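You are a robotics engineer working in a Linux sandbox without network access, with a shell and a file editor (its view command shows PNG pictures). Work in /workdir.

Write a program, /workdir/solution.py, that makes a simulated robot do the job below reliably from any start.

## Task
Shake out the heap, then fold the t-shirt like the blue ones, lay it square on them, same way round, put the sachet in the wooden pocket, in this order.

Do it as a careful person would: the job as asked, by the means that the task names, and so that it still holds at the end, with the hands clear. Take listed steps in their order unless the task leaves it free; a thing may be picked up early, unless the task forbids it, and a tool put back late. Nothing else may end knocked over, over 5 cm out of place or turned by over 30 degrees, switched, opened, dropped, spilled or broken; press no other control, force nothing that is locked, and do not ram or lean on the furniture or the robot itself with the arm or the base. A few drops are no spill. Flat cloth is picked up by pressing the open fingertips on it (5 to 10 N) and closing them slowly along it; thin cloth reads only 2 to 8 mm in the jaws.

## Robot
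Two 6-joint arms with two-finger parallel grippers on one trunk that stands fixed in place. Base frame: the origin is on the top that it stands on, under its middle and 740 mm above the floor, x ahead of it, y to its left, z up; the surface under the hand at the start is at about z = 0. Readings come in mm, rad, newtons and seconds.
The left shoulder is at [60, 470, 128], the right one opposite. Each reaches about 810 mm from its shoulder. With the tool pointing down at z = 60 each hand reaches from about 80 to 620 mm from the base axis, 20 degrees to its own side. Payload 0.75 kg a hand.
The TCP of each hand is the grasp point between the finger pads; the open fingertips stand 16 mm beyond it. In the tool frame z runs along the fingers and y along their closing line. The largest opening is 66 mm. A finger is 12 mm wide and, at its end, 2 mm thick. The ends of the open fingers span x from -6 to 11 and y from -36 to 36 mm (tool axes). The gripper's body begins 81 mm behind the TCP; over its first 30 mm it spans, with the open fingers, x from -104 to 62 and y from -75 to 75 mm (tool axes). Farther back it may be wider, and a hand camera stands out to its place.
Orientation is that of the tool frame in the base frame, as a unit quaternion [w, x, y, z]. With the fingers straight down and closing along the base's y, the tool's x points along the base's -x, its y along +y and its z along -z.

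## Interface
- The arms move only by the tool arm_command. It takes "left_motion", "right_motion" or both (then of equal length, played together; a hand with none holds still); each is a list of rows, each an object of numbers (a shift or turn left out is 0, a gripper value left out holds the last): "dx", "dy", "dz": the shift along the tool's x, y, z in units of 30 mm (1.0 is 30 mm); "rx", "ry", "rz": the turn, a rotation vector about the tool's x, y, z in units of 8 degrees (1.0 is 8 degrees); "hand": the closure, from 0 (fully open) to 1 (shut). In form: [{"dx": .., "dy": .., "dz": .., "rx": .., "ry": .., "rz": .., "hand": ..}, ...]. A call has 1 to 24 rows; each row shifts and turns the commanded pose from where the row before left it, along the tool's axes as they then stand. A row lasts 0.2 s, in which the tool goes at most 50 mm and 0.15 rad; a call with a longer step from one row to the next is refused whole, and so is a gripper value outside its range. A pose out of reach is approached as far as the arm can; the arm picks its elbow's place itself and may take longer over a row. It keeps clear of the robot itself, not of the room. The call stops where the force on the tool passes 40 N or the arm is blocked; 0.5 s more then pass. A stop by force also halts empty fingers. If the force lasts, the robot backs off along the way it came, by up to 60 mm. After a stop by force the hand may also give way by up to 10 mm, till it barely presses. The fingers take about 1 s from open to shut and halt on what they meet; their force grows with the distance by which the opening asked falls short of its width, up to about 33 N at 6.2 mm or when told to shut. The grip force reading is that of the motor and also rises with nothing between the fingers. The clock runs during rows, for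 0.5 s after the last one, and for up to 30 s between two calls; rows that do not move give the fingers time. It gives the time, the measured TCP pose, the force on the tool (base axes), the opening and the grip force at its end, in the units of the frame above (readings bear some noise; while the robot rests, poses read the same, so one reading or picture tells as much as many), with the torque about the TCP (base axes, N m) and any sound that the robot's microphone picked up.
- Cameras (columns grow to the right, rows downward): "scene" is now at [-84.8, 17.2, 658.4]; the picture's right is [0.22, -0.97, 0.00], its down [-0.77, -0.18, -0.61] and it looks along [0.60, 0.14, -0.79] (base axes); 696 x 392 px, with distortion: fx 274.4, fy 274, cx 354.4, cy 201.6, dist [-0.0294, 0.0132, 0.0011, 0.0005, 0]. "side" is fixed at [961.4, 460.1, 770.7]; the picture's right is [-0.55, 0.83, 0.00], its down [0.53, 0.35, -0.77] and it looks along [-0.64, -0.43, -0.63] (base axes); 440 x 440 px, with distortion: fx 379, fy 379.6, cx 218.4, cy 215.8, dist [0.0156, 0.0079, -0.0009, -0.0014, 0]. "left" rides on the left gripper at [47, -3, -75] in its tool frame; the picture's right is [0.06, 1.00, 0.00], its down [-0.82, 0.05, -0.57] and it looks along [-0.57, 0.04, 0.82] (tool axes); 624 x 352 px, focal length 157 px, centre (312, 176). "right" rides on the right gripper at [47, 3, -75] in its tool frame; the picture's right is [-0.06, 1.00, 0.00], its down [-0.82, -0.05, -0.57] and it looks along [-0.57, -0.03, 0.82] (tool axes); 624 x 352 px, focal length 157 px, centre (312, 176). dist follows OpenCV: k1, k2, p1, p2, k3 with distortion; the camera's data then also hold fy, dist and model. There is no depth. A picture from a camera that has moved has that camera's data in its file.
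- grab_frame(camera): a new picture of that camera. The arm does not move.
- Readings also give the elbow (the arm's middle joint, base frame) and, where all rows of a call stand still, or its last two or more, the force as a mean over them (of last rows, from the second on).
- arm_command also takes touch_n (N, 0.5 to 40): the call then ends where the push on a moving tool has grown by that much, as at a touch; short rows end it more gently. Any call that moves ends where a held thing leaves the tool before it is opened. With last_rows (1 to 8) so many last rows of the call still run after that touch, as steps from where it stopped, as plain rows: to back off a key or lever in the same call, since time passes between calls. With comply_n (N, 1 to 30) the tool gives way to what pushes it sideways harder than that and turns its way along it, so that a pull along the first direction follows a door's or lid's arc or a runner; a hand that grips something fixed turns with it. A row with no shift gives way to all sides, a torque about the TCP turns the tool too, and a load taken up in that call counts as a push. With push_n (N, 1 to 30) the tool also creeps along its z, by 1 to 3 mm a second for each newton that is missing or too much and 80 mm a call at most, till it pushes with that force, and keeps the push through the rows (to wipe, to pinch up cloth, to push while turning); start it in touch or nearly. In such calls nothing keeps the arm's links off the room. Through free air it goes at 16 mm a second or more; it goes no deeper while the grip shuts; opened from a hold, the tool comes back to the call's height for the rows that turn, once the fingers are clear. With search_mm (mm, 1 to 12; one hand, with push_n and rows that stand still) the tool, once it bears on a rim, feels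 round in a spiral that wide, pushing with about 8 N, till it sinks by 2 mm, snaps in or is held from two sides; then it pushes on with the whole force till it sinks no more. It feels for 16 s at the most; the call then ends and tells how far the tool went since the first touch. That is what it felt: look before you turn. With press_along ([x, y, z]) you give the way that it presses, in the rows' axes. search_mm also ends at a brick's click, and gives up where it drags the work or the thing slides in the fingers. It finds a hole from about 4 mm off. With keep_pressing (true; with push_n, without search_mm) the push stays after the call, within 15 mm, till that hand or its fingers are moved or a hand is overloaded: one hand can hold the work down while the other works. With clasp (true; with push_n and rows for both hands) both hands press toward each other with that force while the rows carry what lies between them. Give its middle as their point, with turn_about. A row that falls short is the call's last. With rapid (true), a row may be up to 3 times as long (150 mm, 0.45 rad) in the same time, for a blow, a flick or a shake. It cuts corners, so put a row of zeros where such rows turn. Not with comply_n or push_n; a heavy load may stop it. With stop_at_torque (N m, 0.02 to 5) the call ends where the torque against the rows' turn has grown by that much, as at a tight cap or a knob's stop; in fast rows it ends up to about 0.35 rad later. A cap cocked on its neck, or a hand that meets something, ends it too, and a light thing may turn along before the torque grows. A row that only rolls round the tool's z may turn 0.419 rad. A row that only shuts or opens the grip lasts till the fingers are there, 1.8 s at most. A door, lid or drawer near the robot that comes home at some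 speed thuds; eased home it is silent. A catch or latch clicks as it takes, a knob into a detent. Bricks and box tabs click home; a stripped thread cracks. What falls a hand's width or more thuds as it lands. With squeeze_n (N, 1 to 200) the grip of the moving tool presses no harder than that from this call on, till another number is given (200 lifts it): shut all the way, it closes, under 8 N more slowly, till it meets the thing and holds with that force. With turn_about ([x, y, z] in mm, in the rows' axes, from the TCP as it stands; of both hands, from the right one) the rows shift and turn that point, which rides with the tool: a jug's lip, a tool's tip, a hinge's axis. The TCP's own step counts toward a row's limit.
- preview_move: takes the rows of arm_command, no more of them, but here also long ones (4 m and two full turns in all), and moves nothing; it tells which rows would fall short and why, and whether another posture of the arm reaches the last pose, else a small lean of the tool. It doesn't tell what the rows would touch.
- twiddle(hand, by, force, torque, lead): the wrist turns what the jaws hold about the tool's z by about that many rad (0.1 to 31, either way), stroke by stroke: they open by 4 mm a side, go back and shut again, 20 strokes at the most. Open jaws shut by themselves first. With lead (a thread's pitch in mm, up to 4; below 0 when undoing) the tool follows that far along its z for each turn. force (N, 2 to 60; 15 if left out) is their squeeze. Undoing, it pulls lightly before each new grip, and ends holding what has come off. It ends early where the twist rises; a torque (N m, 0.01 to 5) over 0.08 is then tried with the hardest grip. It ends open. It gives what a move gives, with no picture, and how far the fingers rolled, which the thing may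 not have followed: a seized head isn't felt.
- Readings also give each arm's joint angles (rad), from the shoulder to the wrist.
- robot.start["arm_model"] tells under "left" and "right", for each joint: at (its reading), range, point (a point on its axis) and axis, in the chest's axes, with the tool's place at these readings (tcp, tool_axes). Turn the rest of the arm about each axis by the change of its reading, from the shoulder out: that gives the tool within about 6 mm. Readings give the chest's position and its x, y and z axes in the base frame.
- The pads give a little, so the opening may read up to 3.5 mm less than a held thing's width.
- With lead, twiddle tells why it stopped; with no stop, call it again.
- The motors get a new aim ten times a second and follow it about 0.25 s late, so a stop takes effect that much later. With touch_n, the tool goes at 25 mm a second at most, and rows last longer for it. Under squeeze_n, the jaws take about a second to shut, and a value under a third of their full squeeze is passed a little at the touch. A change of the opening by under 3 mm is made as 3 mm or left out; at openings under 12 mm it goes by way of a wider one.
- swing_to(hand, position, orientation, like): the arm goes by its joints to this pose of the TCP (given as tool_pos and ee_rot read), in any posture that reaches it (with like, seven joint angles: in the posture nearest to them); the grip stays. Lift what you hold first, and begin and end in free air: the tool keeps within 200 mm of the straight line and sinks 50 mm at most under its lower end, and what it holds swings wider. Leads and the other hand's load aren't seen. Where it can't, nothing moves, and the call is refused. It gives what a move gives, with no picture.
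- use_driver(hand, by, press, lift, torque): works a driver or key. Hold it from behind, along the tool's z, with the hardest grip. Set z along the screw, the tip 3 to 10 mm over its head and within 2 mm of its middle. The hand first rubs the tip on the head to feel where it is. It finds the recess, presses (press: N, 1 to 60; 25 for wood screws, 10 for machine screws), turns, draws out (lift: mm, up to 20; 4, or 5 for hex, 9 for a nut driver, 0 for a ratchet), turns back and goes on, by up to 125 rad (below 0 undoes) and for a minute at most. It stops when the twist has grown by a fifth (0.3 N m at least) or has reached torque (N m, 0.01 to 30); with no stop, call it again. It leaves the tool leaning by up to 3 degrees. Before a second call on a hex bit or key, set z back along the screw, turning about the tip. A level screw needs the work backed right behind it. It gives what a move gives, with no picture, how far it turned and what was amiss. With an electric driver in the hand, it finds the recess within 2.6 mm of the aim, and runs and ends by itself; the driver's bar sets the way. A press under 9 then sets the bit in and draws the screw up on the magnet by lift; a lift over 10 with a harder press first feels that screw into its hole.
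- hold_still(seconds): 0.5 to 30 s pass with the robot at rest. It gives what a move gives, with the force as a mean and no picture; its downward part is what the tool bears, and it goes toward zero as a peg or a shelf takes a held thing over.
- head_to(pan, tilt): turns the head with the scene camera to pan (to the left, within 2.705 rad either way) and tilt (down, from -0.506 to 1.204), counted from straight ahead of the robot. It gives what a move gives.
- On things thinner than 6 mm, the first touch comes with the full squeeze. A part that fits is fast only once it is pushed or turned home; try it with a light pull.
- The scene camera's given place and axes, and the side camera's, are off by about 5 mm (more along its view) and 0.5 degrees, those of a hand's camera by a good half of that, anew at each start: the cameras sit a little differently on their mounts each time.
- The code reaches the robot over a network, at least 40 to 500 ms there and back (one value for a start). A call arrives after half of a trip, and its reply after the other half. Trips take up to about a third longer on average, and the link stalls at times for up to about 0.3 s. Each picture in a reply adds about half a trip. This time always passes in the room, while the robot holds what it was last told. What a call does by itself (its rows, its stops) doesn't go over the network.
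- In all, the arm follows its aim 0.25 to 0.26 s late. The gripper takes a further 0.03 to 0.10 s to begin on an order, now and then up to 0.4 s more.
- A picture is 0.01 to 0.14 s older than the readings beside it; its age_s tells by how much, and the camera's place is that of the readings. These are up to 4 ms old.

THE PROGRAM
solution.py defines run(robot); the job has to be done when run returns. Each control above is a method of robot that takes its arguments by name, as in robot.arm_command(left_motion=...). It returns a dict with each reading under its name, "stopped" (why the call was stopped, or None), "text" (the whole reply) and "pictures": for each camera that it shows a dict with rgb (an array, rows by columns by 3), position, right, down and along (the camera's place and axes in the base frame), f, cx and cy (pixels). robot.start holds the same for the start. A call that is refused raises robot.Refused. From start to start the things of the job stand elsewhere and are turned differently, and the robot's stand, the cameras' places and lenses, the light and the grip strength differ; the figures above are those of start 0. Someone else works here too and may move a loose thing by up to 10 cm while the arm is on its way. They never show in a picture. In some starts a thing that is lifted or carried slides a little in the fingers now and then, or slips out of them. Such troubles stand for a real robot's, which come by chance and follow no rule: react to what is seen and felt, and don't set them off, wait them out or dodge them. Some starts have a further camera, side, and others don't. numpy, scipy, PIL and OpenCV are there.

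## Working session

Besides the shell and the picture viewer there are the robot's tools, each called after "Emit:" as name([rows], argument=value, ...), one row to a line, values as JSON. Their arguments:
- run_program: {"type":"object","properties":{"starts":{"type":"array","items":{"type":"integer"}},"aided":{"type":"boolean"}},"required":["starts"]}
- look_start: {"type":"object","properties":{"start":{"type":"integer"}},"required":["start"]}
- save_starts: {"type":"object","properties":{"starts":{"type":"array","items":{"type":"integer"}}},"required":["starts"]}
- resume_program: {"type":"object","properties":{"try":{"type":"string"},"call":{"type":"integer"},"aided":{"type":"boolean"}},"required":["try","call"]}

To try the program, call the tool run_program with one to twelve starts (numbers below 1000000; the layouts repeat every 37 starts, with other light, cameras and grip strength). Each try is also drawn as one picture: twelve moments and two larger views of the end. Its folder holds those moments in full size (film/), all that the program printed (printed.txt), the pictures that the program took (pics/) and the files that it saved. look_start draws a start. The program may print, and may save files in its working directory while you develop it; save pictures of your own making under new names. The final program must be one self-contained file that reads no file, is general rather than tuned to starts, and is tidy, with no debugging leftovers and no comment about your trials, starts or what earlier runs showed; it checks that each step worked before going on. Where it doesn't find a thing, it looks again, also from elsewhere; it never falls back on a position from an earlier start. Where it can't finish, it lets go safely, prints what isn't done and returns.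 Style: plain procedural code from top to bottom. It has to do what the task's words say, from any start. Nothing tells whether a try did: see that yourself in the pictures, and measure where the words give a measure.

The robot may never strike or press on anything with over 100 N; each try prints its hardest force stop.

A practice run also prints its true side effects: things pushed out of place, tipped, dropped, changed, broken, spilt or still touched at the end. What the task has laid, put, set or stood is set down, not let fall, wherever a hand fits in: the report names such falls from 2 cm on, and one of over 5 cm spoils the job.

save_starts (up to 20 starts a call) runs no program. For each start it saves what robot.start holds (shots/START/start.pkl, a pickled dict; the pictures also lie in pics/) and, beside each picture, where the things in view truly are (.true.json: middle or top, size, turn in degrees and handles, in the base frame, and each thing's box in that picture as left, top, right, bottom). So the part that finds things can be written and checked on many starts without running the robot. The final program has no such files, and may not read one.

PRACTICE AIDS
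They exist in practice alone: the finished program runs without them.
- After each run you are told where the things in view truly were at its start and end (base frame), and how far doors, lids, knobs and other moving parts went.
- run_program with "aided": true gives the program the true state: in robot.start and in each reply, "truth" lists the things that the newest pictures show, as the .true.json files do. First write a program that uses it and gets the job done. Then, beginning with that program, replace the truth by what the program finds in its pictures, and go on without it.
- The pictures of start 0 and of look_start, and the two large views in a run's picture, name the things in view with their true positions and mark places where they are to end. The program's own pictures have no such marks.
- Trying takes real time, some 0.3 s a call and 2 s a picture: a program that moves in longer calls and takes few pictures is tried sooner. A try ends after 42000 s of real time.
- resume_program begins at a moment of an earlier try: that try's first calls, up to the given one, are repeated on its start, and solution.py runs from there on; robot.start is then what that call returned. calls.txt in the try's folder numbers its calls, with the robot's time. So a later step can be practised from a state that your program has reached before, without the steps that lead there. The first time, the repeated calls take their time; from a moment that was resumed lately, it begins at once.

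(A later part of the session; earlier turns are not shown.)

```bash
cd /workdir; cat src/b_vision.py
```

```text
# Pictures, seen from above

def picture(camera):
    return S['robot'].grab_frame(camera=camera)['pictures'][camera]


def project(cam, points):
    d = points - cam['position']
    depth = d @ cam['along']
    x, y = d @ cam['right'] / depth, d @ cam['down'] / depth
    k1, k2, p1, p2, k3 = cam.get('dist', [0] * 5)
    r2 = x * x + y * y
    gain = 1 + r2 * (k1 + r2 * (k2 + r2 * k3))
    u = cam['cx'] + cam['f'] * (x * gain + 2 * p1 * x * y + p2 * (r2 + 2 * x * x))
    v = cam['cy'] + cam.get('fy', cam['f']) * (y * gain + p1 * (r2 + 2 * y * y) + 2 * p2 * x * y)
    return np.where((depth > 0.3 * norm(d, axis=-1))[..., None], np.stack([u, v], -1), -9).astype(np.float32)


def plan_view(cam, z):
    rgb = cv2.GaussianBlur(cam['rgb'].astype(np.float32), (0, 0), 0.6)
    return cv2.remap(rgb, project(cam, on_level(GRID, z)), None, cv2.INTER_LINEAR)


def table_grey(cam):
    """The colour that this picture gives the grey table."""
    if 'grey' not in cam:
        rgb = plan_view(cam, 0)[(np.abs(GRID[..., 0] - 300) < 220) & (np.abs(GRID[..., 1]) < 520)]
        rgb = rgb[(rgb.min(1) > 45) & (rgb.max(1) < 1.35 * rgb.min(1))]
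        enough = len(rgb) > 200
        cam['grey'] = np.median(rgb[rgb[:, 1] >= np.percentile(rgb[:, 1], 35)], 0) if enough else vec(150, 150, 145)
    return cam['grey']


def sort_colours(cam, rgb):
    level = np.log(rgb / table_grey(cam) + 0.02)
    rg, gb, light = level[..., 0] - level[..., 1], level[..., 1] - level[..., 2], np.exp(level.max(-1))
    return {'yellow': (light > 0.16) & (gb > 0.24) & (gb > 2.15 * rg),
            'red': (light > 0.16) & (rg > 0.42) & (gb < 1.2 * rg),
            'purple': (light > 0.16) & (rg > 0.05) & (gb < -0.07) & (rg - gb > 0.17),
            'wood': (light > 0.3) & (rg > 0.07) & (gb > 0.08) & (gb <= 2.15 * rg),
            'blue': (light > 0.3) & (rg < -0.075) & (rg + gb < -0.17),
            'grey': (light > 0.33) & (np.abs(rg + 0.01) < 0.1) & (np.abs(gb) < 0.17),
            'seen': ~grown(light <= 0.03, 4)}


def colours(cam, z):
    """A mask on the grid for each colour, for things at the height z."""
    return sort_colours(cam, plan_view(cam, z))


def hand_picture(hand):
    """A picture from a hand's camera with its own fingers blacked out."""
    cam = picture(hand)
    row, column = np.indices(cam['rgb'].shape[:2])
    between = np.abs(column - cam['cx']) < 0.77 * opening(hand) - 9 + 0.25 * (row - 143)
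    cam['rgb'] = np.maximum(cam['rgb'], 1) * ((row < 134) | (between & (row < 260)))[..., None]
    return cam


# Masks on the grid

def cells(points):
    return (points[..., :2] - ORIGIN) / CELL


def sample(image, points):
    c = cells(points)
    return ndimage.map_coordinates(image.astype(np.float32), [c[..., 1], c[..., 0]], order=1)


def disc(mm):
    return cv2.getStructuringElement(cv2.MORPH_ELLIPSE, (2 * round(mm / CELL) + 1,) * 2)


def grown(mask, mm):
    return cv2.dilate(mask.astype(np.uint8), disc(mm)) > 0


def bridged(mask, mm):
    return cv2.morphologyEx(mask.astype(np.uint8), cv2.MORPH_CLOSE, disc(mm)) > 0


def solid_part(mask, mm):
    return cv2.morphologyEx(mask.astype(np.uint8), cv2.MORPH_OPEN, disc(mm)) > 0


def around(xy, mm):
    return norm(GRID - xy[:2], axis=-1) < mm


def clearance(mask):
    """The distance from the mask, below zero inside it."""
    outside, inside = ndimage.distance_transform_edt(~mask), ndimage.distance_transform_edt(mask)
    return (outside - inside + np.where(mask, 0.5, -0.5)) * CELL


def blob(mask, least_area, bridge=3):
    """The largest patch of the mask, or None if it is too small."""
    labels, count = ndimage.label(solid_part(bridged(mask, bridge), 4))
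    sizes = np.bincount(labels.ravel())[1:]
    if count == 0 or sizes.max() * CELL ** 2 < least_area:
        return None
    return ndimage.binary_fill_holes(labels == 1 + sizes.argmax())


def outline(mask, step=3.):
    """Evenly spaced points round the mask, anticlockwise."""
    contour = max(cv2.findContours(mask.astype(np.uint8), cv2.RETR_EXTERNAL, cv2.CHAIN_APPROX_NONE)[0], key=len)
    ring = contour[:, 0] * CELL + ORIGIN
    if cv2.contourArea(ring.astype(np.float32), True) < 0:
        ring = ring[::-1]
    ring = ndimage.gaussian_filter1d(ring, 1.2, axis=0, mode='wrap')
    ring = np.vstack([ring, ring[:1]])
    walked = np.r_[0, np.cumsum(norm(np.diff(ring, axis=0), axis=1))]
    return np.column_stack([np.interp(np.arange(0, walked[-1], step), walked, ring[:, k]) for k in (0, 1)])


def free_edge(mask, hidden, gap=7):
    """The points of an outline that do not border on what may hide more of the thing."""
    edge = outline(mask)
    return edge[sample(grown(hidden, gap), edge) < 0.5]


# Finding the table, the board, the pile and the sachet

def prism(corners, bottom, top):
    return np.array([(u, s * v, z) for u, v in corners for s in (-1, 1) for z in (bottom, top)], float)


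def fit_solid(cam, edge, z, solid, guesses, spread=3.):
    """The frame in which a convex solid, as the camera draws it on level z, has that edge; and the error."""
    eye = cam['position']

    def misfit(frame):
        drawn = eye[:2] + (place(solid, frame) - eye[:2]) * (z - eye[2]) / (solid[:, 2:] - eye[2])
        hull = drawn[cv2.convexHull(drawn.astype(np.float32), returnPoints=False)[:, 0]]
        sides = np.roll(hull, -1, 0) - hull
        normals = np.c_[sides[:, 1], -sides[:, 0]] / norm(sides, axis=1)[:, None]
        return (edge @ normals.T - (hull * normals).sum(1)).max(1)

    fits = [optimize.least_squares(misfit, guess, loss='cauchy', f_scale=spread, max_nfev=30) for guess in guesses]
    best = min(fits, key=lambda fit: fit.cost)
    return best.x, np.median(np.abs(best.fun))


def find_table(cam):
    c = colours(cam, 0)
    arms = (GRID[..., 0] < 240) & (np.abs(GRID[..., 1]) > 380)
    top = bridged((c['grey'] | c['yellow']) & ~arms, 4)
    main = blob(solid_part(top, 20), 100000)
    if main is None:
        return None
    pile = blob(c['blue'] & grown(main, 260), 15000)
    if pile is not None:
        main |= grown(pile, 110) & solid_part(top, 10) & (GRID[..., 0] < GRID[main][:, 0].max())
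    hull = cv2.convexHull(cells(GRID[main]).round().astype(np.int32))
    return cv2.fillConvexPoly(np.zeros(main.shape, np.uint8), hull, 1) > 0


def find_board(cam, near=None, top='blue'):
    """The board's frame: the middle of its pocket and the heading from there to the pile, whose top has that colour."""
    c = colours(cam, 4)
    wood = c['wood'] & c['seen'] & grown(S['table'], 6)
    if near is None:
        pile = blob(c[top] & grown(S['table'], 60), 15000)
        wood = None if pile is None else blob(wood & around(GRID[pile].mean(0), 300), 3500, 5)
        if wood is None:
            return None
        pocket = GRID[np.unravel_index(clearance(wood).argmin(), wood.shape)]
        near = vec(*pocket, heading(GRID[pile].mean(0) - pocket))
    else:
        wood = blob(wood & around(place((70, 0), near), 290), 3000, 5)
        if wood is None:
            return None
    edge = free_edge(wood, solid_part(c['blue'] | c['yellow'] | c['purple'], 5) | ~c['seen'])
    edge = edge[sample(grown(solid_part(c['grey'], 3), 10), edge) > 0.5]
    if len(edge) < 40:
        return None
    solid = prism([(BOARD_MIDDLE + s * BOARD[0] / 2, BOARD[1] / 2) for s in (-1, 1)], 0, BOARD_TOP)
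    board, error = fit_solid(cam, edge, 4, solid, [near + (0, 0, turn) for turn in (-15, 0, 15)], 2.)
    return board if error < 3 and abs(board[2] - near[2]) < 40 else None


def match_board(cam, near, side):
    """The frame close to near in which the board's edges, at the pocket and on one side, part wood from table."""
    rgb = cv2.GaussianBlur(cam['rgb'].astype(np.float32), (0, 0), 1.)
    warmth = np.log((rgb[..., 0] + 6) / (rgb[..., 2] + 6))
    seen = cv2.erode((cam['rgb'].max(-1) > 0).astype(np.uint8), np.ones((7, 7)))
    end = [(BOARD_MIDDLE - BOARD[0] / 2, s * v, -1, 0) for s in (-1, 1) for v in range(72, 112, 4)]
    flank = [(u, side * BOARD[1] / 2, 0, side) for u in range(-36, 64, 5)]
    marks, normals = np.hsplit(np.array(end + flank, float), 2)
    level = np.where(((to_frame(cam['position'], near) - marks) * normals).sum(1) > 0, 1., BOARD_TOP)
    shifts = np.stack(np.meshgrid(*[np.arange(-30, 31, 1.5)] * 2), -1).reshape(-1, 2)
    best = (-np.inf,)
    for turn in np.arange(-7.5, 8, 1.5):
        step, visible = 0, 1
        for depth in (-4.5, -1.5, 1.5, 4.5):
            points = shifts[:, None] + place(marks + depth * normals, near + (0, 0, turn))
            pixels = project(cam, np.dstack([points, np.broadcast_to(level, points.shape[:2])]))
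            step = step - np.sign(depth) * cv2.remap(warmth, pixels, None, cv2.INTER_LINEAR) / 2
            visible = visible * cv2.remap(seen, pixels, None, cv2.INTER_NEAREST)
        votes = np.tanh(step / 0.35) * visible
        score = votes.sum(1) - 0.002 * (shifts ** 2).sum(1) - 0.02 * turn ** 2
        i = score.argmax()
        if score[i] > best[0]:
            best = score[i], near + (*shifts[i], turn), min(votes[i, :len(end)].sum(), votes[i, len(end):].sum())
    return best[1] if best[2] > 3.5 else None


def find_pile(cam, board):
    """The pile's frame: its middle and the heading from its collars to its far end."""
    usual = vec(*place((PILE_MIDDLE, -2), board), board[2])
    c = colours(cam, 42)
    blue = blob(c['blue'] & around(usual, 230), 25000)
    if blue is None:
        return None
    solid = prism([(110, 78), (100, 89), (-88, 90), (-112, 48)], 40, 43)
    pile, error = fit_solid(cam, free_edge(blue, ~c['seen']), 42, solid, [usual])
    return pile if error < 4 and norm(pile[:2] - usual[:2]) > 20 else usual


def find_sachet(cam, room):
    c = colours(cam, 11)
    patch = blob(c['purple'] & c['seen'] & room, 700, 9)
    edge = [] if patch is None else free_edge(patch, ~c['seen'], 3)
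    if len(edge) < 25:
        return None
    guesses = [vec(*GRID[patch].mean(0), turn) for turn in (0, 45, 90, 135)]
    sachet, error = fit_solid(cam, edge, 11, prism([(-31, 20), (31, 20)], 4, 19), guesses)
    return sachet if error < 4 else None


# Finding and measuring the shirt

def find_shirt(cam, z=4):
    c = colours(cam, z)
    yellow = c['yellow'] & grown(S['table'], 10)
    return blob(yellow | (c['red'] & ~c['wood'] & grown(yellow, 8) & S['table']), 8000)


def shows_print(cam, shirt):
    return (solid_part(colours(cam, 6)['red'], 2) & ~grown(~shirt, 8)).sum() * CELL ** 2 > 250


def far_ends(cam, shirt):
    """The two ends of the heap, the left one first; lengths along the line of sight are partly its height."""
    edge = outline(shirt, 4.)
    sight = unit(edge.mean(0) - cam['position'][:2])
    d = edge[:, None] - edge
    length = np.hypot(0.8 * d @ sight, d @ perp(sight)) * (d[..., 1] > 0.7 * np.abs(d[..., 0]))
    return edge[list(np.unravel_index(length.argmax(), length.shape))]


def corners(edge, arm=11):
    back, ahead = np.roll(edge, arm, 0) - edge, np.roll(edge, -arm, 0) - edge
    angle = np.degrees(np.arctan2(ahead[:, 0] * back[:, 1] - ahead[:, 1] * back[:, 0], (ahead * back).sum(1))) % 360
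    return np.flatnonzero((angle == ndimage.minimum_filter1d(angle, arm, mode='wrap')) & (angle < 140))


def find_hem(shirt):
    """The misfit and the two corners of what looks most like the hem; the shirt lies left of the way between them."""
    edge = outline(shirt)
    found, best, steps = corners(edge), (np.inf, None), np.arange(5, 45)
    for i in found:
        for j in found:
            width, count = norm(edge[j] - edge[i]), (j - i) % len(edge)
            if not 215 < width < 350 or 3 * count > 1.45 * width:
                continue
            across = unit(edge[j] - edge[i])
            bow = np.abs((np.roll(edge, -i, 0)[:count] - edge[i]) @ perp(across)).mean()
            lean = sum(np.abs((edge[(k + sign * steps) % len(edge)] - edge[k]) @ across).mean()
                       for k, sign in ((i, -1), (j, 1)))
            misfit = abs(width - SHIRT_WIDTH + 4) / 20 + bow / 5 + lean / 16
            if misfit < best[0]:
                best = misfit, edge[[i, j]]
    return best


def half_outline(shirt, frame, hand):
    """The outline in a frame, with v counted toward this hand's side."""
    return to_frame(outline(shirt, 2.), frame) * (1, SIDE[hand])


def reach_at(edge, u):
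    """How far out such an outline goes at u."""
    return edge[np.abs(edge[:, 0] - u) < 5, 1].max(initial=0)


def side_line(edge, first, last):
    """Offset and slope of the outer edge between two values of u."""
    us = np.arange(first, last, 8.)
    vs = np.array([reach_at(edge, u) for u in us])
    return optimize.least_squares(lambda line: line[0] + line[1] * us - vs, [np.median(vs), 0], loss='soft_l1',
                                  f_scale=2., x_scale=[1, 0.01]).x


def centred(shirt, frame, first, last):
    """The frame moved onto the line midway between the shirt's sides, and the width there."""
    left, right = (side_line(half_outline(shirt, frame, hand), first, last) for hand in HANDS)
    offset, slope = (left - right) / 2
    width = (left + right) @ (1, (first + last) / 2)
    return vec(*place((0, offset), frame), frame[2] + np.degrees(np.arctan(slope))), width


def ends_at(shirt, frame, v, within):
    """Where the shirt begins and ends along the frame, in a band about v."""
    inside = to_frame(GRID[shirt], frame)
    us = inside[np.abs(inside[:, 1] - v) < within, 0]
    insist(len(us) == 0 and 'the t-shirt has left its place')
    return us.min(), us.max()


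def flat_frame(shirt, hem):
    """The frame at the middle of the hem if the shirt lies flat and straight before the robot, else None."""
    frame = vec(*hem.mean(0), heading(perp(hem[1] - hem[0])))
    for _ in range(2):
        frame, width = centred(shirt, frame, 25, 215)
    body = [(u, v) for u in range(15, 400, 6) for v in range(-140, 141, 7) if u < 400 - 0.4 * max(abs(v) - 55, 0)]
    covered = sample(shirt, place(body, frame)).mean()
    log('   frame', np.round(frame, 1), 'width', round(width), 'cover', round(float(covered), 3))  #dev
    in_reach = 70 < frame[0] < 200 and abs(frame[1]) < 160 and abs(frame[2]) < 20
    return frame if covered > 0.93 and 285 < width < 335 and in_reach else None


def edge_along(c, p, out, span):
    """How far from p the yellow ends on the line along out, or None."""
    steps = np.arange(-span, span, 1.)
    line = p + steps[:, None] * out
    yellow, seen = (np.mean([sample(c[name], line + k * perp(out)) for k in (-4, 0, 4)], 0)
                    for name in ('yellow', 'seen'))
    score = np.cumsum((yellow - 0.5) * seen)
    i = score.argmax()
    return steps[i] if score[i] > 1.5 and score[i] - score[-1] > 1.5 else None


def match_shirt(hand, c, shirt, target):
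    """Learn by how much this hand's camera puts the shirt, around target, off the scene camera's."""
    def window(image, middle, size):
        i, j = cells(middle).round().astype(int)
        return np.pad(image.astype(np.float32), size)[j:j + 2 * size + 1, i:i + 2 * size + 1]

    def squares(size):
        k = (np.arange(-size, size + 1, dtype=np.float32) * CELL) ** 2
        return k[:, None] + k

    size, leeway, expected = 55, 14, target + S['offset'][hand]
    weight = window(c['seen'], expected, size) * np.exp(-squares(size) / 5000)
    yellow = window(c['yellow'], expected, size)
    miss = cv2.matchTemplate(window(shirt, target, size + leeway), weight * (1 - 2 * yellow), cv2.TM_CCORR)
    miss += (weight * yellow).sum()
    row, column = np.unravel_index((miss + 0.12 * squares(leeway)).argmin(), miss.shape)
    log('   match', hand, S['offset'][hand] - vec(column - leeway, row - leeway) * CELL, 'miss', round(float(miss[row, column] / weight.sum()), 3))  #dev
    insist(miss[row, column] > 0.15 * weight.sum() and 'the t-shirt is not where it was seen')
    S['offset'][hand] = S['offset'][hand] - vec(column - leeway, row - leeway) * CELL
    S['offsets'][hand].append(S['offset'][hand])


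def scene_error():
    """What both hands agree on in their offsets is the scene camera's own error."""
    return np.mean([np.mean(S['offsets'][hand] or [vec(0, 0)], 0) for hand in HANDS], 0)


# Looking for things

def search(name, find):
    """The scene picture and what find makes of it; the head and the empty arms move until it shows the thing."""
    for view, arms in (((0, 1.0), None), ((0.4, 0.9), None), ((-0.4, 0.9), None), ((0, 0.85), (330, 560)),
                       ((0.4, 1.1), None), ((-0.4, 1.1), (260, 300))):
        if arms:
            park(HANDS, *arms)
        if view != S['view']:
            S['view'], S['reading'] = view, S['robot'].head_to(pan=view[0], tilt=view[1])
        cam = picture('scene')
        found = find(cam)
        if found is not None:
            return cam, found
        log('   not found', name, view)  #dev
    raise RuntimeError(f'the {name} is not to be seen')


def look_at_shirt():
    return search('t-shirt', find_shirt)[1]


def look_at_board():
    def find(cam):
        boards = (find_board(cam, near, top) for near, top in ((S['board'], 'blue'), (None, 'blue'), (None, 'yellow')))
        return next((board for board in boards if board is not None), None)

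    S['board'] = search('board', find)[1]
    return S['board']
```

```bash
cd /workdir; sed -n 1,360p src/c_steps.py
```

```text
# Pinching cloth

def edge_grip(hand, edge, out, bite, gap, tilt, pitch, follow=0.35):
    """A grip across an edge: one fingertip bite mm in on the cloth, the other gap mm outside it and lower."""
    head = max(heading(perp(out)), heading(-perp(out)), key=lambda a: along(a) @ along(0.7 * bearing(hand, edge)))
    R = leaning(hand, [on_level(edge, -8), on_level(edge + 8 * along(head), 50)], head, tilt, (heading(-out), pitch))
    return {'middle': edge + out * (gap - bite) / 2, 'R': R, 'span': (bite + gap) / np.cos(np.radians(pitch)),
            'rise': (bite + gap) / 2 * np.tan(np.radians(pitch)),
            'draw': -out * (follow * (bite + gap) + 4 * give(hand, edge)),
            'peek': along(head) * max(0, 14 - 0.7 * np.degrees(np.arccos(-R[2, 2])))}


def give(hand, p):
    """By how many mm the arm yields to a newton there."""
    return distance(hand, p) / 375


def hover(grips, z):
    """Hold the open hands over their grips so that their cameras see them."""
    ways = {}
    for hand, grip in grips.items():
        p = grip['middle'] + grip['peek']
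        ways[hand] = [way(hand, 0.85 * p + 0.15 * aim(hand)[:2], z + 55, grip['R'], closure(grip['span']), FAST),
                      way(hand, p, z, grip['R'])]
    go(ways)


def press_and_shut(grips, surface):
    """Press the open fingertips down till the force shows it, and close them slowly along the table."""
    level = {hand: max(surface, grip['rise']) for hand, grip in grips.items()}
    go({hand: [point(grip['middle'], level[hand] + 18, grip['R'], closure(grip['span']))]
        for hand, grip in grips.items()}, 14)
    log('   lag', {h: np.round(lag(h), 1) for h in grips}, 'F', {h: force(h)[2] for h in grips})  #dev
    ways = {}
    for hand, grip in grips.items():
        p, off = grip['middle'], np.clip(lag(hand), -6, (6, 6, 8))
        ways[hand] = [point(p - off[:2] - 1.5 * along(bearing(hand, p)), level[hand] - off[2] - 4 * give(hand, p),
                            grip['R'])]
    for _ in range(4):
        play(route(ways, 9))
        show('down', ways)  #dev
        ways = {hand: [point(p, p[2] - min(11 - force(hand)[2], 8) * give(hand, p), R)]
                for hand, (p, R) in S['aim'].items() if hand in grips and force(hand)[2] < 6.5}
        if not ways:
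            break
    paths = {}
    for hand, grip in grips.items():
        p, R = S['aim'][hand]
        p = p - (0, 0, (np.clip(10 - force(hand)[2], 0, 8) - np.clip(force(hand)[2] - 18, 0, 6) / 2) * give(hand, p))
        draw = on_level(grip['draw'], surface - level[hand])
        paths[hand] = [(p, R, S['closed'][hand])] + [(p + draw * k, R, 1.) for k in (0.05, 0.3, 0.65, 1, 1, 1)]
        S['pinched'][hand] = grip['middle'], R
    S['squeeze'] = 30
    play(paths)
    S['squeeze'] = 200
    if any(holds(hand) and S['reading'][hand + '_grip_force'] < 10 for hand in grips):
        set_fingers(grips, 1.)
    show('pinch', grips)  #dev


def pinch_edges(shirt, edges, bite, pitch=4., tilts=(0, 0), surface=2.):
    """Pinch the shirt at edges, each given as a point, the way out and, next to a corner, the way to that corner.

    Gives the pinched points as the scene camera would place them.
    """
    todo, pinched = list(edges), {}
    for deeper, gap, steeper in ((0, 9, 0), (3, 5, -6), (7, 11, 5)):
        grips = {hand: edge_grip(hand, edges[hand][0] + S['offset'][hand], edges[hand][1], bite + deeper, gap, tilt,
                                 pitch + steeper) for hand, tilt in zip(HANDS, tilts) if hand in todo}
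        hover(grips, surface + 38)
        for hand, grip in grips.items():
            edge, out, to_corner = edges[hand]
            c = colours(hand_picture(hand), surface + 1.5)
            match_shirt(hand, c, shirt, edge)
            edge = edge + S['offset'][hand]
            if to_corner is not None:
                edge = edge + unit(to_corner) * (
                    edge_along(c, edge - 0.8 * bite * out + to_corner, unit(to_corner), 16) or 0)
            edge = edge + out * (edge_along(c, edge, out, 16 + 2 * deeper) or 0)
            log('   edge', hand, np.round(edge - S['offset'][hand] - edges[hand][0], 1))  #dev
            grip['middle'] = edge + out * (gap - bite - deeper) / 2
            pinched[hand] = edge - S['offset'][hand] - out * (bite + deeper)
        press_and_shut(grips, surface)
        todo = [hand for hand in todo if not holds(hand)]
        if not todo:
            return pinched
        log('   MISSED', todo)  #dev
    raise RuntimeError('the fingers get no hold of the t-shirt')


def put_back():
    """After a mishap near the table: take what a hand still holds back to where it was pinched, and let go."""
    ways = {}
    for hand in filter(holds, HANDS):
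        p, R = S['pinched'][hand]
        height = 12 + min(0.3 * norm(aim(hand)[:2] - p), 90)
        ways[hand] = [way(hand, (aim(hand)[:2] + p) / 2, max(height, aim(hand)[2] / 2), R), way(hand, p, 10, R)]
    if ways:
        play(route(ways, 28))
    let_go(HANDS)


def put_down():
    """After a mishap in the air: lay what a hand still holds on the middle of the table, and let go."""
    high = [hand for hand in HANDS if holds(hand) and aim(hand)[2] > 60]
    if len(high) < 2:
        let_go([hand for hand in HANDS if hand not in high], 40)
    if high:
        half = max(norm(aim('left') - aim('right')) / 2 if len(high) == 2 else 0, 70)
        play(route({hand: [aloft(hand, aim(hand), max(aim(hand)[2], 400), 55)]
                    + [aloft(hand, (x, SIDE[hand] * half - 55), z, tilt)
                       for x, z, tilt in ((480, 440, 55), (370, 250, 40), (190, 20, 20))] for hand in high}))
        let_go(high, 34)


# Shaking out

def choose_place(cam, shirt, half_shape, best_x, xs):
    """Where on the table a shape, given by one half, lies clear of the other things."""
    c = colours(cam, 0)
    things = solid_part(c['wood'] | c['blue'] | c['purple'], 6) & ~grown(shirt, 8)
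    spots = np.array([(x, y) for x in xs for y in range(-130, 46, 5)], float)
    shape = np.array([(u, s * v) for u, v in half_shape for s in (-1, 1)], float)
    room = sample(clearance(things | ~S['table']), spots[:, None] + shape).min(1)
    best = (np.minimum(room, 24) - np.abs(spots - (best_x, -55)) @ (0.2, 0.15)).argmax()
    log('   place', spots[best], 'room', round(float(room[best])))  #dev
    return spots[best]


def pinch_heap(ends, takers):
    """Pinch ends of the heap; takers tells which hand takes which end."""
    on_pile = (np.abs(to_frame(ends, S['board']) - (PILE_MIDDLE, 0)) < PILE / 2 - 15).all(1).any()
    insist(on_pile and 'the t-shirt lies crumpled on the pile')
    grips = {}
    for hand, k in takers.items():
        out = unit(ends[k] - ends[1 - k])
        p = ends[k] - 12 * out
        grips[hand] = {'middle': p, 'out': out, 'span': 36, 'rise': 0, 'draw': vec(0, 0), 'peek': 0,
                       'R': leaning(hand, [on_level(p, -8), on_level(p, 110)], bearing(hand, p), 24)}
    for depth in (10, 13, 16):
        hover(grips, 70)
        for hand, grip in grips.items():
            c = colours(hand_picture(hand), 5)
            cloth = c['yellow'] & c['seen'] & around(grip['middle'], 55)
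            insist(cloth.sum() < 25 and 'the heap is not where it was seen')
            inside = -clearance(c['yellow'] | ~c['seen'])[cloth]
            points = GRID[cloth][inside >= min(depth, inside.max())]
            outmost = points @ grip['out'] - 0.35 * norm(points - grip['middle'], axis=1)
            grip['middle'] = points[outmost.argmax()]
        press_and_shut(grips, 3.)
        grips = {hand: grip for hand, grip in grips.items() if not holds(hand)}
        if not grips:
            return
        log('   MISSED', list(grips))  #dev
    raise RuntimeError('the fingers get no hold of the heap')


def draw_nearer(ends, k):
    """One hand draws the end of the heap that the other one cannot reach toward that hand."""
    hand, toward = HANDS[1 - k], -along(bearing(HANDS[k], ends[k]))
    pinch_heap(ends, {hand: k})
    p, R = S['aim'][hand]
    carry({hand: [raised(hand, 45), way(hand, p[:2] + 90 * toward, 45, R), way(hand, p[:2] + 120 * toward, 14, R)]}, 30)
    let_go([hand], 34)


def spread_heap(cam, shirt, ends):
    """Lift the heap by its ends, stretch and shake it, and draw it out on the table toward the robot."""
    x0, y0 = choose_place(cam, shirt, [(0, 235), (40, 215), (90, 165), (200, 165), (325, 165)], 165, range(135, 200, 5))
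    pinch_heap(ends, {'left': 0, 'right': 1})
    half = 185

    def held(hand, x, z, tilt):
        return aloft(hand, vec(x, y0 + SIDE[hand] * half), z, tilt)

    carry({hand: [raised(hand, 90), aloft(hand, (held(hand, 380, 450, 55)[0] + aim(hand)) / 2, 290, 40),
                  held(hand, 380, 450, 55)] for hand in HANDS})
    while half < 220 and force('right')[1] - force('left')[1] < 7:
        half += 18
        carry({hand: [held(hand, 380, 450, 55)] for hand in HANDS})
    half -= 4
    shake(2)
    carry({hand: [held(hand, x0 + 390, 375, 55), held(hand, x0 + 240, 240, 40), held(hand, x0, 20, 20)]
           for hand in HANDS})
    let_go(HANDS, 34, {hand: vec(-12, 12 * SIDE[hand]) for hand in HANDS})


def pinch_hem(shirt, hem, first):
    """Pinch the hem's corners, the left hand that with the index first. Gives half the span that keeps it taut."""
    across, edges = unit(hem[1] - hem[0]), {}
    for hand, k in zip(HANDS, (first, 1 - first)):
        to_corner = 14 * (2 * k - 1) * across
        edges[hand] = hem[k] - to_corner, -perp(across), to_corner
    pinch_edges(shirt, edges, 18, 3, (15, 15))
    return norm(aim('left') - aim('right')) / 2 + 3


def lay_from_hem(cam, shirt, hem, first):
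    """Hang the shirt from its hem, shake it, and draw it out flat toward the robot."""
    shape = [(0, 160), (120, 160), (245, 195), (290, 215), (330, 230), (385, 135), (425, 55), (420, 0)]
    x0, y0 = choose_place(cam, shirt, shape, 120, range(95, 160, 5))
    half = pinch_hem(shirt, hem, first)

    def at(hand, x):
        return vec(x + S['offset'][hand][0], y0 + SIDE[hand] * half)

    carry({hand: [raised(hand, 70), aloft(hand, at(hand, np.clip(hem[0, 0], 320, 460)), 330, 50),
                  aloft(hand, at(hand, 460), 535, 72)] for hand in HANDS})
    shake(1)
    ways = {}
    for hand in HANDS:
        R = leaning(hand, [on_level(at(hand, x0 + 18), 0)], -90 * SIDE[hand], 15)
        ways[hand] = [aloft(hand, at(hand, 590), 440, 65), aloft(hand, at(hand, 400), 290, 45),
                      way(hand, at(hand, x0 + 90), 70, R), point(at(hand, x0 + 18), 4, R, None, 30)]
    carry(ways)
    let_go(HANDS, 24, {hand: vec(-24, 0) for hand in HANDS})


def lay_crosswise(shirt, hem):
    """Lay the shirt down with one corner of its hem behind the other, so that the hands can change corners."""
    half = pinch_hem(shirt, hem, 0)
    stations = ((300, -55, 90, 240, 40), (350, -55, 90, 440, 55), (350, -110, 135, 440, 55), (350, -170, 180, 400, 55),
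                (350, -90, 180, 220, 40), (350, 40, 180, 12, 20))
    carry({hand: [raised(hand, 70)] + [aloft(hand, vec(x, y) + SIDE[hand] * half * along(turn), z, tilt)
                                       for x, y, turn, z, tilt in stations] for hand in HANDS})
    let_go(HANDS, 24, {hand: vec(0, 20) for hand in HANDS})


def shake_out():
    """Work on the shirt till it lies flat, front down, with its hem toward the robot. Gives its mask and frame."""
    last = None
    for moves_left in range(7, -1, -1):
        cam, shirt = search('t-shirt', find_shirt)
        misfit, hem = find_hem(shirt)
        frame = flat_frame(shirt, hem) if misfit < 5 else None
        note('shake out', last, 'hem', round(misfit, 1), 'area', shirt.sum() * CELL ** 2, 'print', shows_print(cam, shirt))  #dev
        if frame is not None and not shows_print(cam, shirt):
            return shirt, frame
        insist(not moves_left and 'the t-shirt does not come to lie flat')
        spread, ends = shirt.sum() * CELL ** 2 > 70000, far_ends(cam, shirt)
        stretch = [distance(hand, end) for hand, end in zip(HANDS, ends)]
        try:
            if frame is not None:
                lay_crosswise(shirt, hem)
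                last = 'crosswise'
            elif last == 'crosswise' and misfit < 8:
                lay_from_hem(cam, shirt, hem, hem[:, 0].argmax())
                last = 'hem'
            elif (spread and misfit < 6.5) or (last == 'spread' and misfit < 12):
                lay_from_hem(cam, shirt, hem, hem[:, 1].argmax())
                last = 'hem'
            elif max(stretch) > 735:
                draw_nearer(ends, np.argmax(stretch))
            else:
                spread_heap(cam, shirt, ends)
                last = 'spread'
        except RuntimeError:
            mishap()  #dev
            put_down()


# Folding

def fold_over(hand, frame, start, flat, line, top):
    """Carry the pinched point from start over the line to the mirror image of its place on the flat shirt."""
    pivot = line + 5

    def at(u, v, z, pace):
        return way(hand, spot(frame, hand, u, v) + S['offset'][hand], z, S['pinched'][hand][1], None, pace)

    arc = []
    for angle in (40, 70, 105, 135):
        u, v = start + (flat - start) * min(1, angle / 105)
        out, up = 0.93 * (v - pivot) * along(angle)
        arc.append(at(u, pivot + out, 4 + up, 28))
    end = 2 * pivot - flat[1]
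    log('   fold', hand, np.round(start), np.round(flat), round(end))  #dev
    carry({hand: arc + [at(flat[0], end + 14, top + 10, 28), at(flat[0], end, top, 15)]})
    let_go([hand], 22, {hand: -22 * outward(frame, hand)})


def fold_edges(shirt, frame, edges, flat, bite, line, tops):
    """Pinch the sides at edges, and fold first the left and then the right one over the line."""
    pinched = pinch_edges(shirt, {hand: (spot(frame, hand, *edge), outward(frame, hand), None)
                                  for hand, edge in edges.items()}, bite)
    start = {hand: to_frame(p, frame) * (1, SIDE[hand]) for hand, p in pinched.items()}
    if len(edges) == 2:
        u, v = start['right']
        flap, aside = v - line - 5, tipped(S['aim']['right'][1], frame[2] + 90, 25)
        carry({'right': [way('right', spot(frame, 'right', u, v - 0.04 * flap) + S['offset']['right'], 4 + 0.25 * flap,
                             aside)]}, 28)
    for hand, top in zip(HANDS, tops):
        if hand in edges:
            fold_over(hand, frame, start[hand], start[hand] + flat[hand] - edges[hand], line, top)


def waist(edge):
    return vec(55, reach_at(edge, 55))


def cuff(edge):
    """The place for the fingers on a sleeve's end."""
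    sleeve = edge[(edge[:, 0] > 235) & (edge[:, 0] < 365)]
    insist(len(sleeve) == 0 and 'the t-shirt has left its place')
    u = min(sleeve[sleeve[:, 1] > sleeve[:, 1].max() - 3, 0].mean() - 16, 325)
    return vec(u, reach_at(edge, u))


def fold_in_sides(shirt, frame):
    """Fold in the sides at the hem, then at the sleeves. Gives the shirt's new mask."""
    for find, bite, line, tops in [(waist, 16, 84, (7, 7)), (cuff, 18, 87, (9, 13))]:
        if find is waist:
            cuffs = {hand: cuff(half_outline(shirt, frame, hand)) for hand in HANDS}
        for tries_left in (3, 2, 1, 0):
            edges = {hand: find(half_outline(shirt, frame, hand)) for hand in HANDS}
            note('sides', find.__name__, {h: np.round(e) for h, e in edges.items()})  #dev
            edges = {hand: edge for hand, edge in edges.items() if edge[1] > 122}
            if not edges:
                break
            insist(not tries_left and 'a side of the t-shirt does not stay folded')
            flat = {hand: cuffs[hand] if edge[1] > 190 and norm(cuffs[hand] - edge) < 70 else edge
                    for hand, edge in edges.items()}
            try:
                fold_edges(shirt, frame, edges, flat, bite, line, tops)
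            except RuntimeError:
                mishap()  #dev
                put_back()
            shirt = look_at_shirt()
    return shirt


def fold_hem(shirt, frame):
    """Pinch the hem with the sides that lie on it, and carry it over onto the shoulders."""
    edges, across, shoulders, tilts = {}, {}, [], vec(30, 22) + vec(-1, 1) * np.clip(0.25 * frame[1] + 8, 0, 22)
    for hand in HANDS:
        edge = half_outline(shirt, frame, hand)
        across[hand] = np.clip(reach_at(edge, edge[:, 0].min() + 25) - 19, 62, 80)
        hem, shoulder = ends_at(shirt, frame, SIDE[hand] * across[hand], 3)
        edges[hand] = spot(frame, hand, hem, across[hand]), -along(frame[2]), None
        shoulders.append(shoulder)
    pinched = pinch_edges(shirt, edges, 20, 7, tilts, 4.)
    land, ways = np.mean(shoulders) - 31, {}
    log('   shoulders', np.round(shoulders), 'across', across, 'land', round(land))  #dev
    for hand, tilt in zip(HANDS, tilts):
        half, ways[hand] = (land - to_frame(pinched[hand], frame)[0]) / 2, []
        for angle in np.radians([20, 45, 70, 95, 120, 145, 165, 178]):
            radius = half * (1 - 0.1 * np.sin(2 * angle) ** 2 - 0.05 * np.sin(angle))
            offset = S['offset'][hand] + (scene_error() - S['offset'][hand]) * angle / np.pi
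            p = spot(frame, hand, land - half - radius * np.cos(angle), across[hand] + 1) + offset
            p = on_level(p, 8 + radius * np.sin(angle))
            ways[hand].append((p, leaning(hand, [p], frame[2] - 90 * SIDE[hand], tilt), None, 35 if angle < 3 else 18))
    carry(ways)
    let_go(HANDS, 24, {hand: 22 * along(frame[2]) for hand in HANDS})


def fold_in_half(shirt, frame):
    """Gives the folded shirt's mask and frame, and where along that the fold and the collar lie."""
    frame = centred(shirt, frame, 20, 385)[0]
    collar = ends_at(shirt, frame, 0, 80)[1]
    note('strip', np.round(frame, 1), collar, [(u, *(round(reach_at(half_outline(shirt, frame, h), u)) for h in HANDS)) for u in range(20, 400, 40)])  #dev
```

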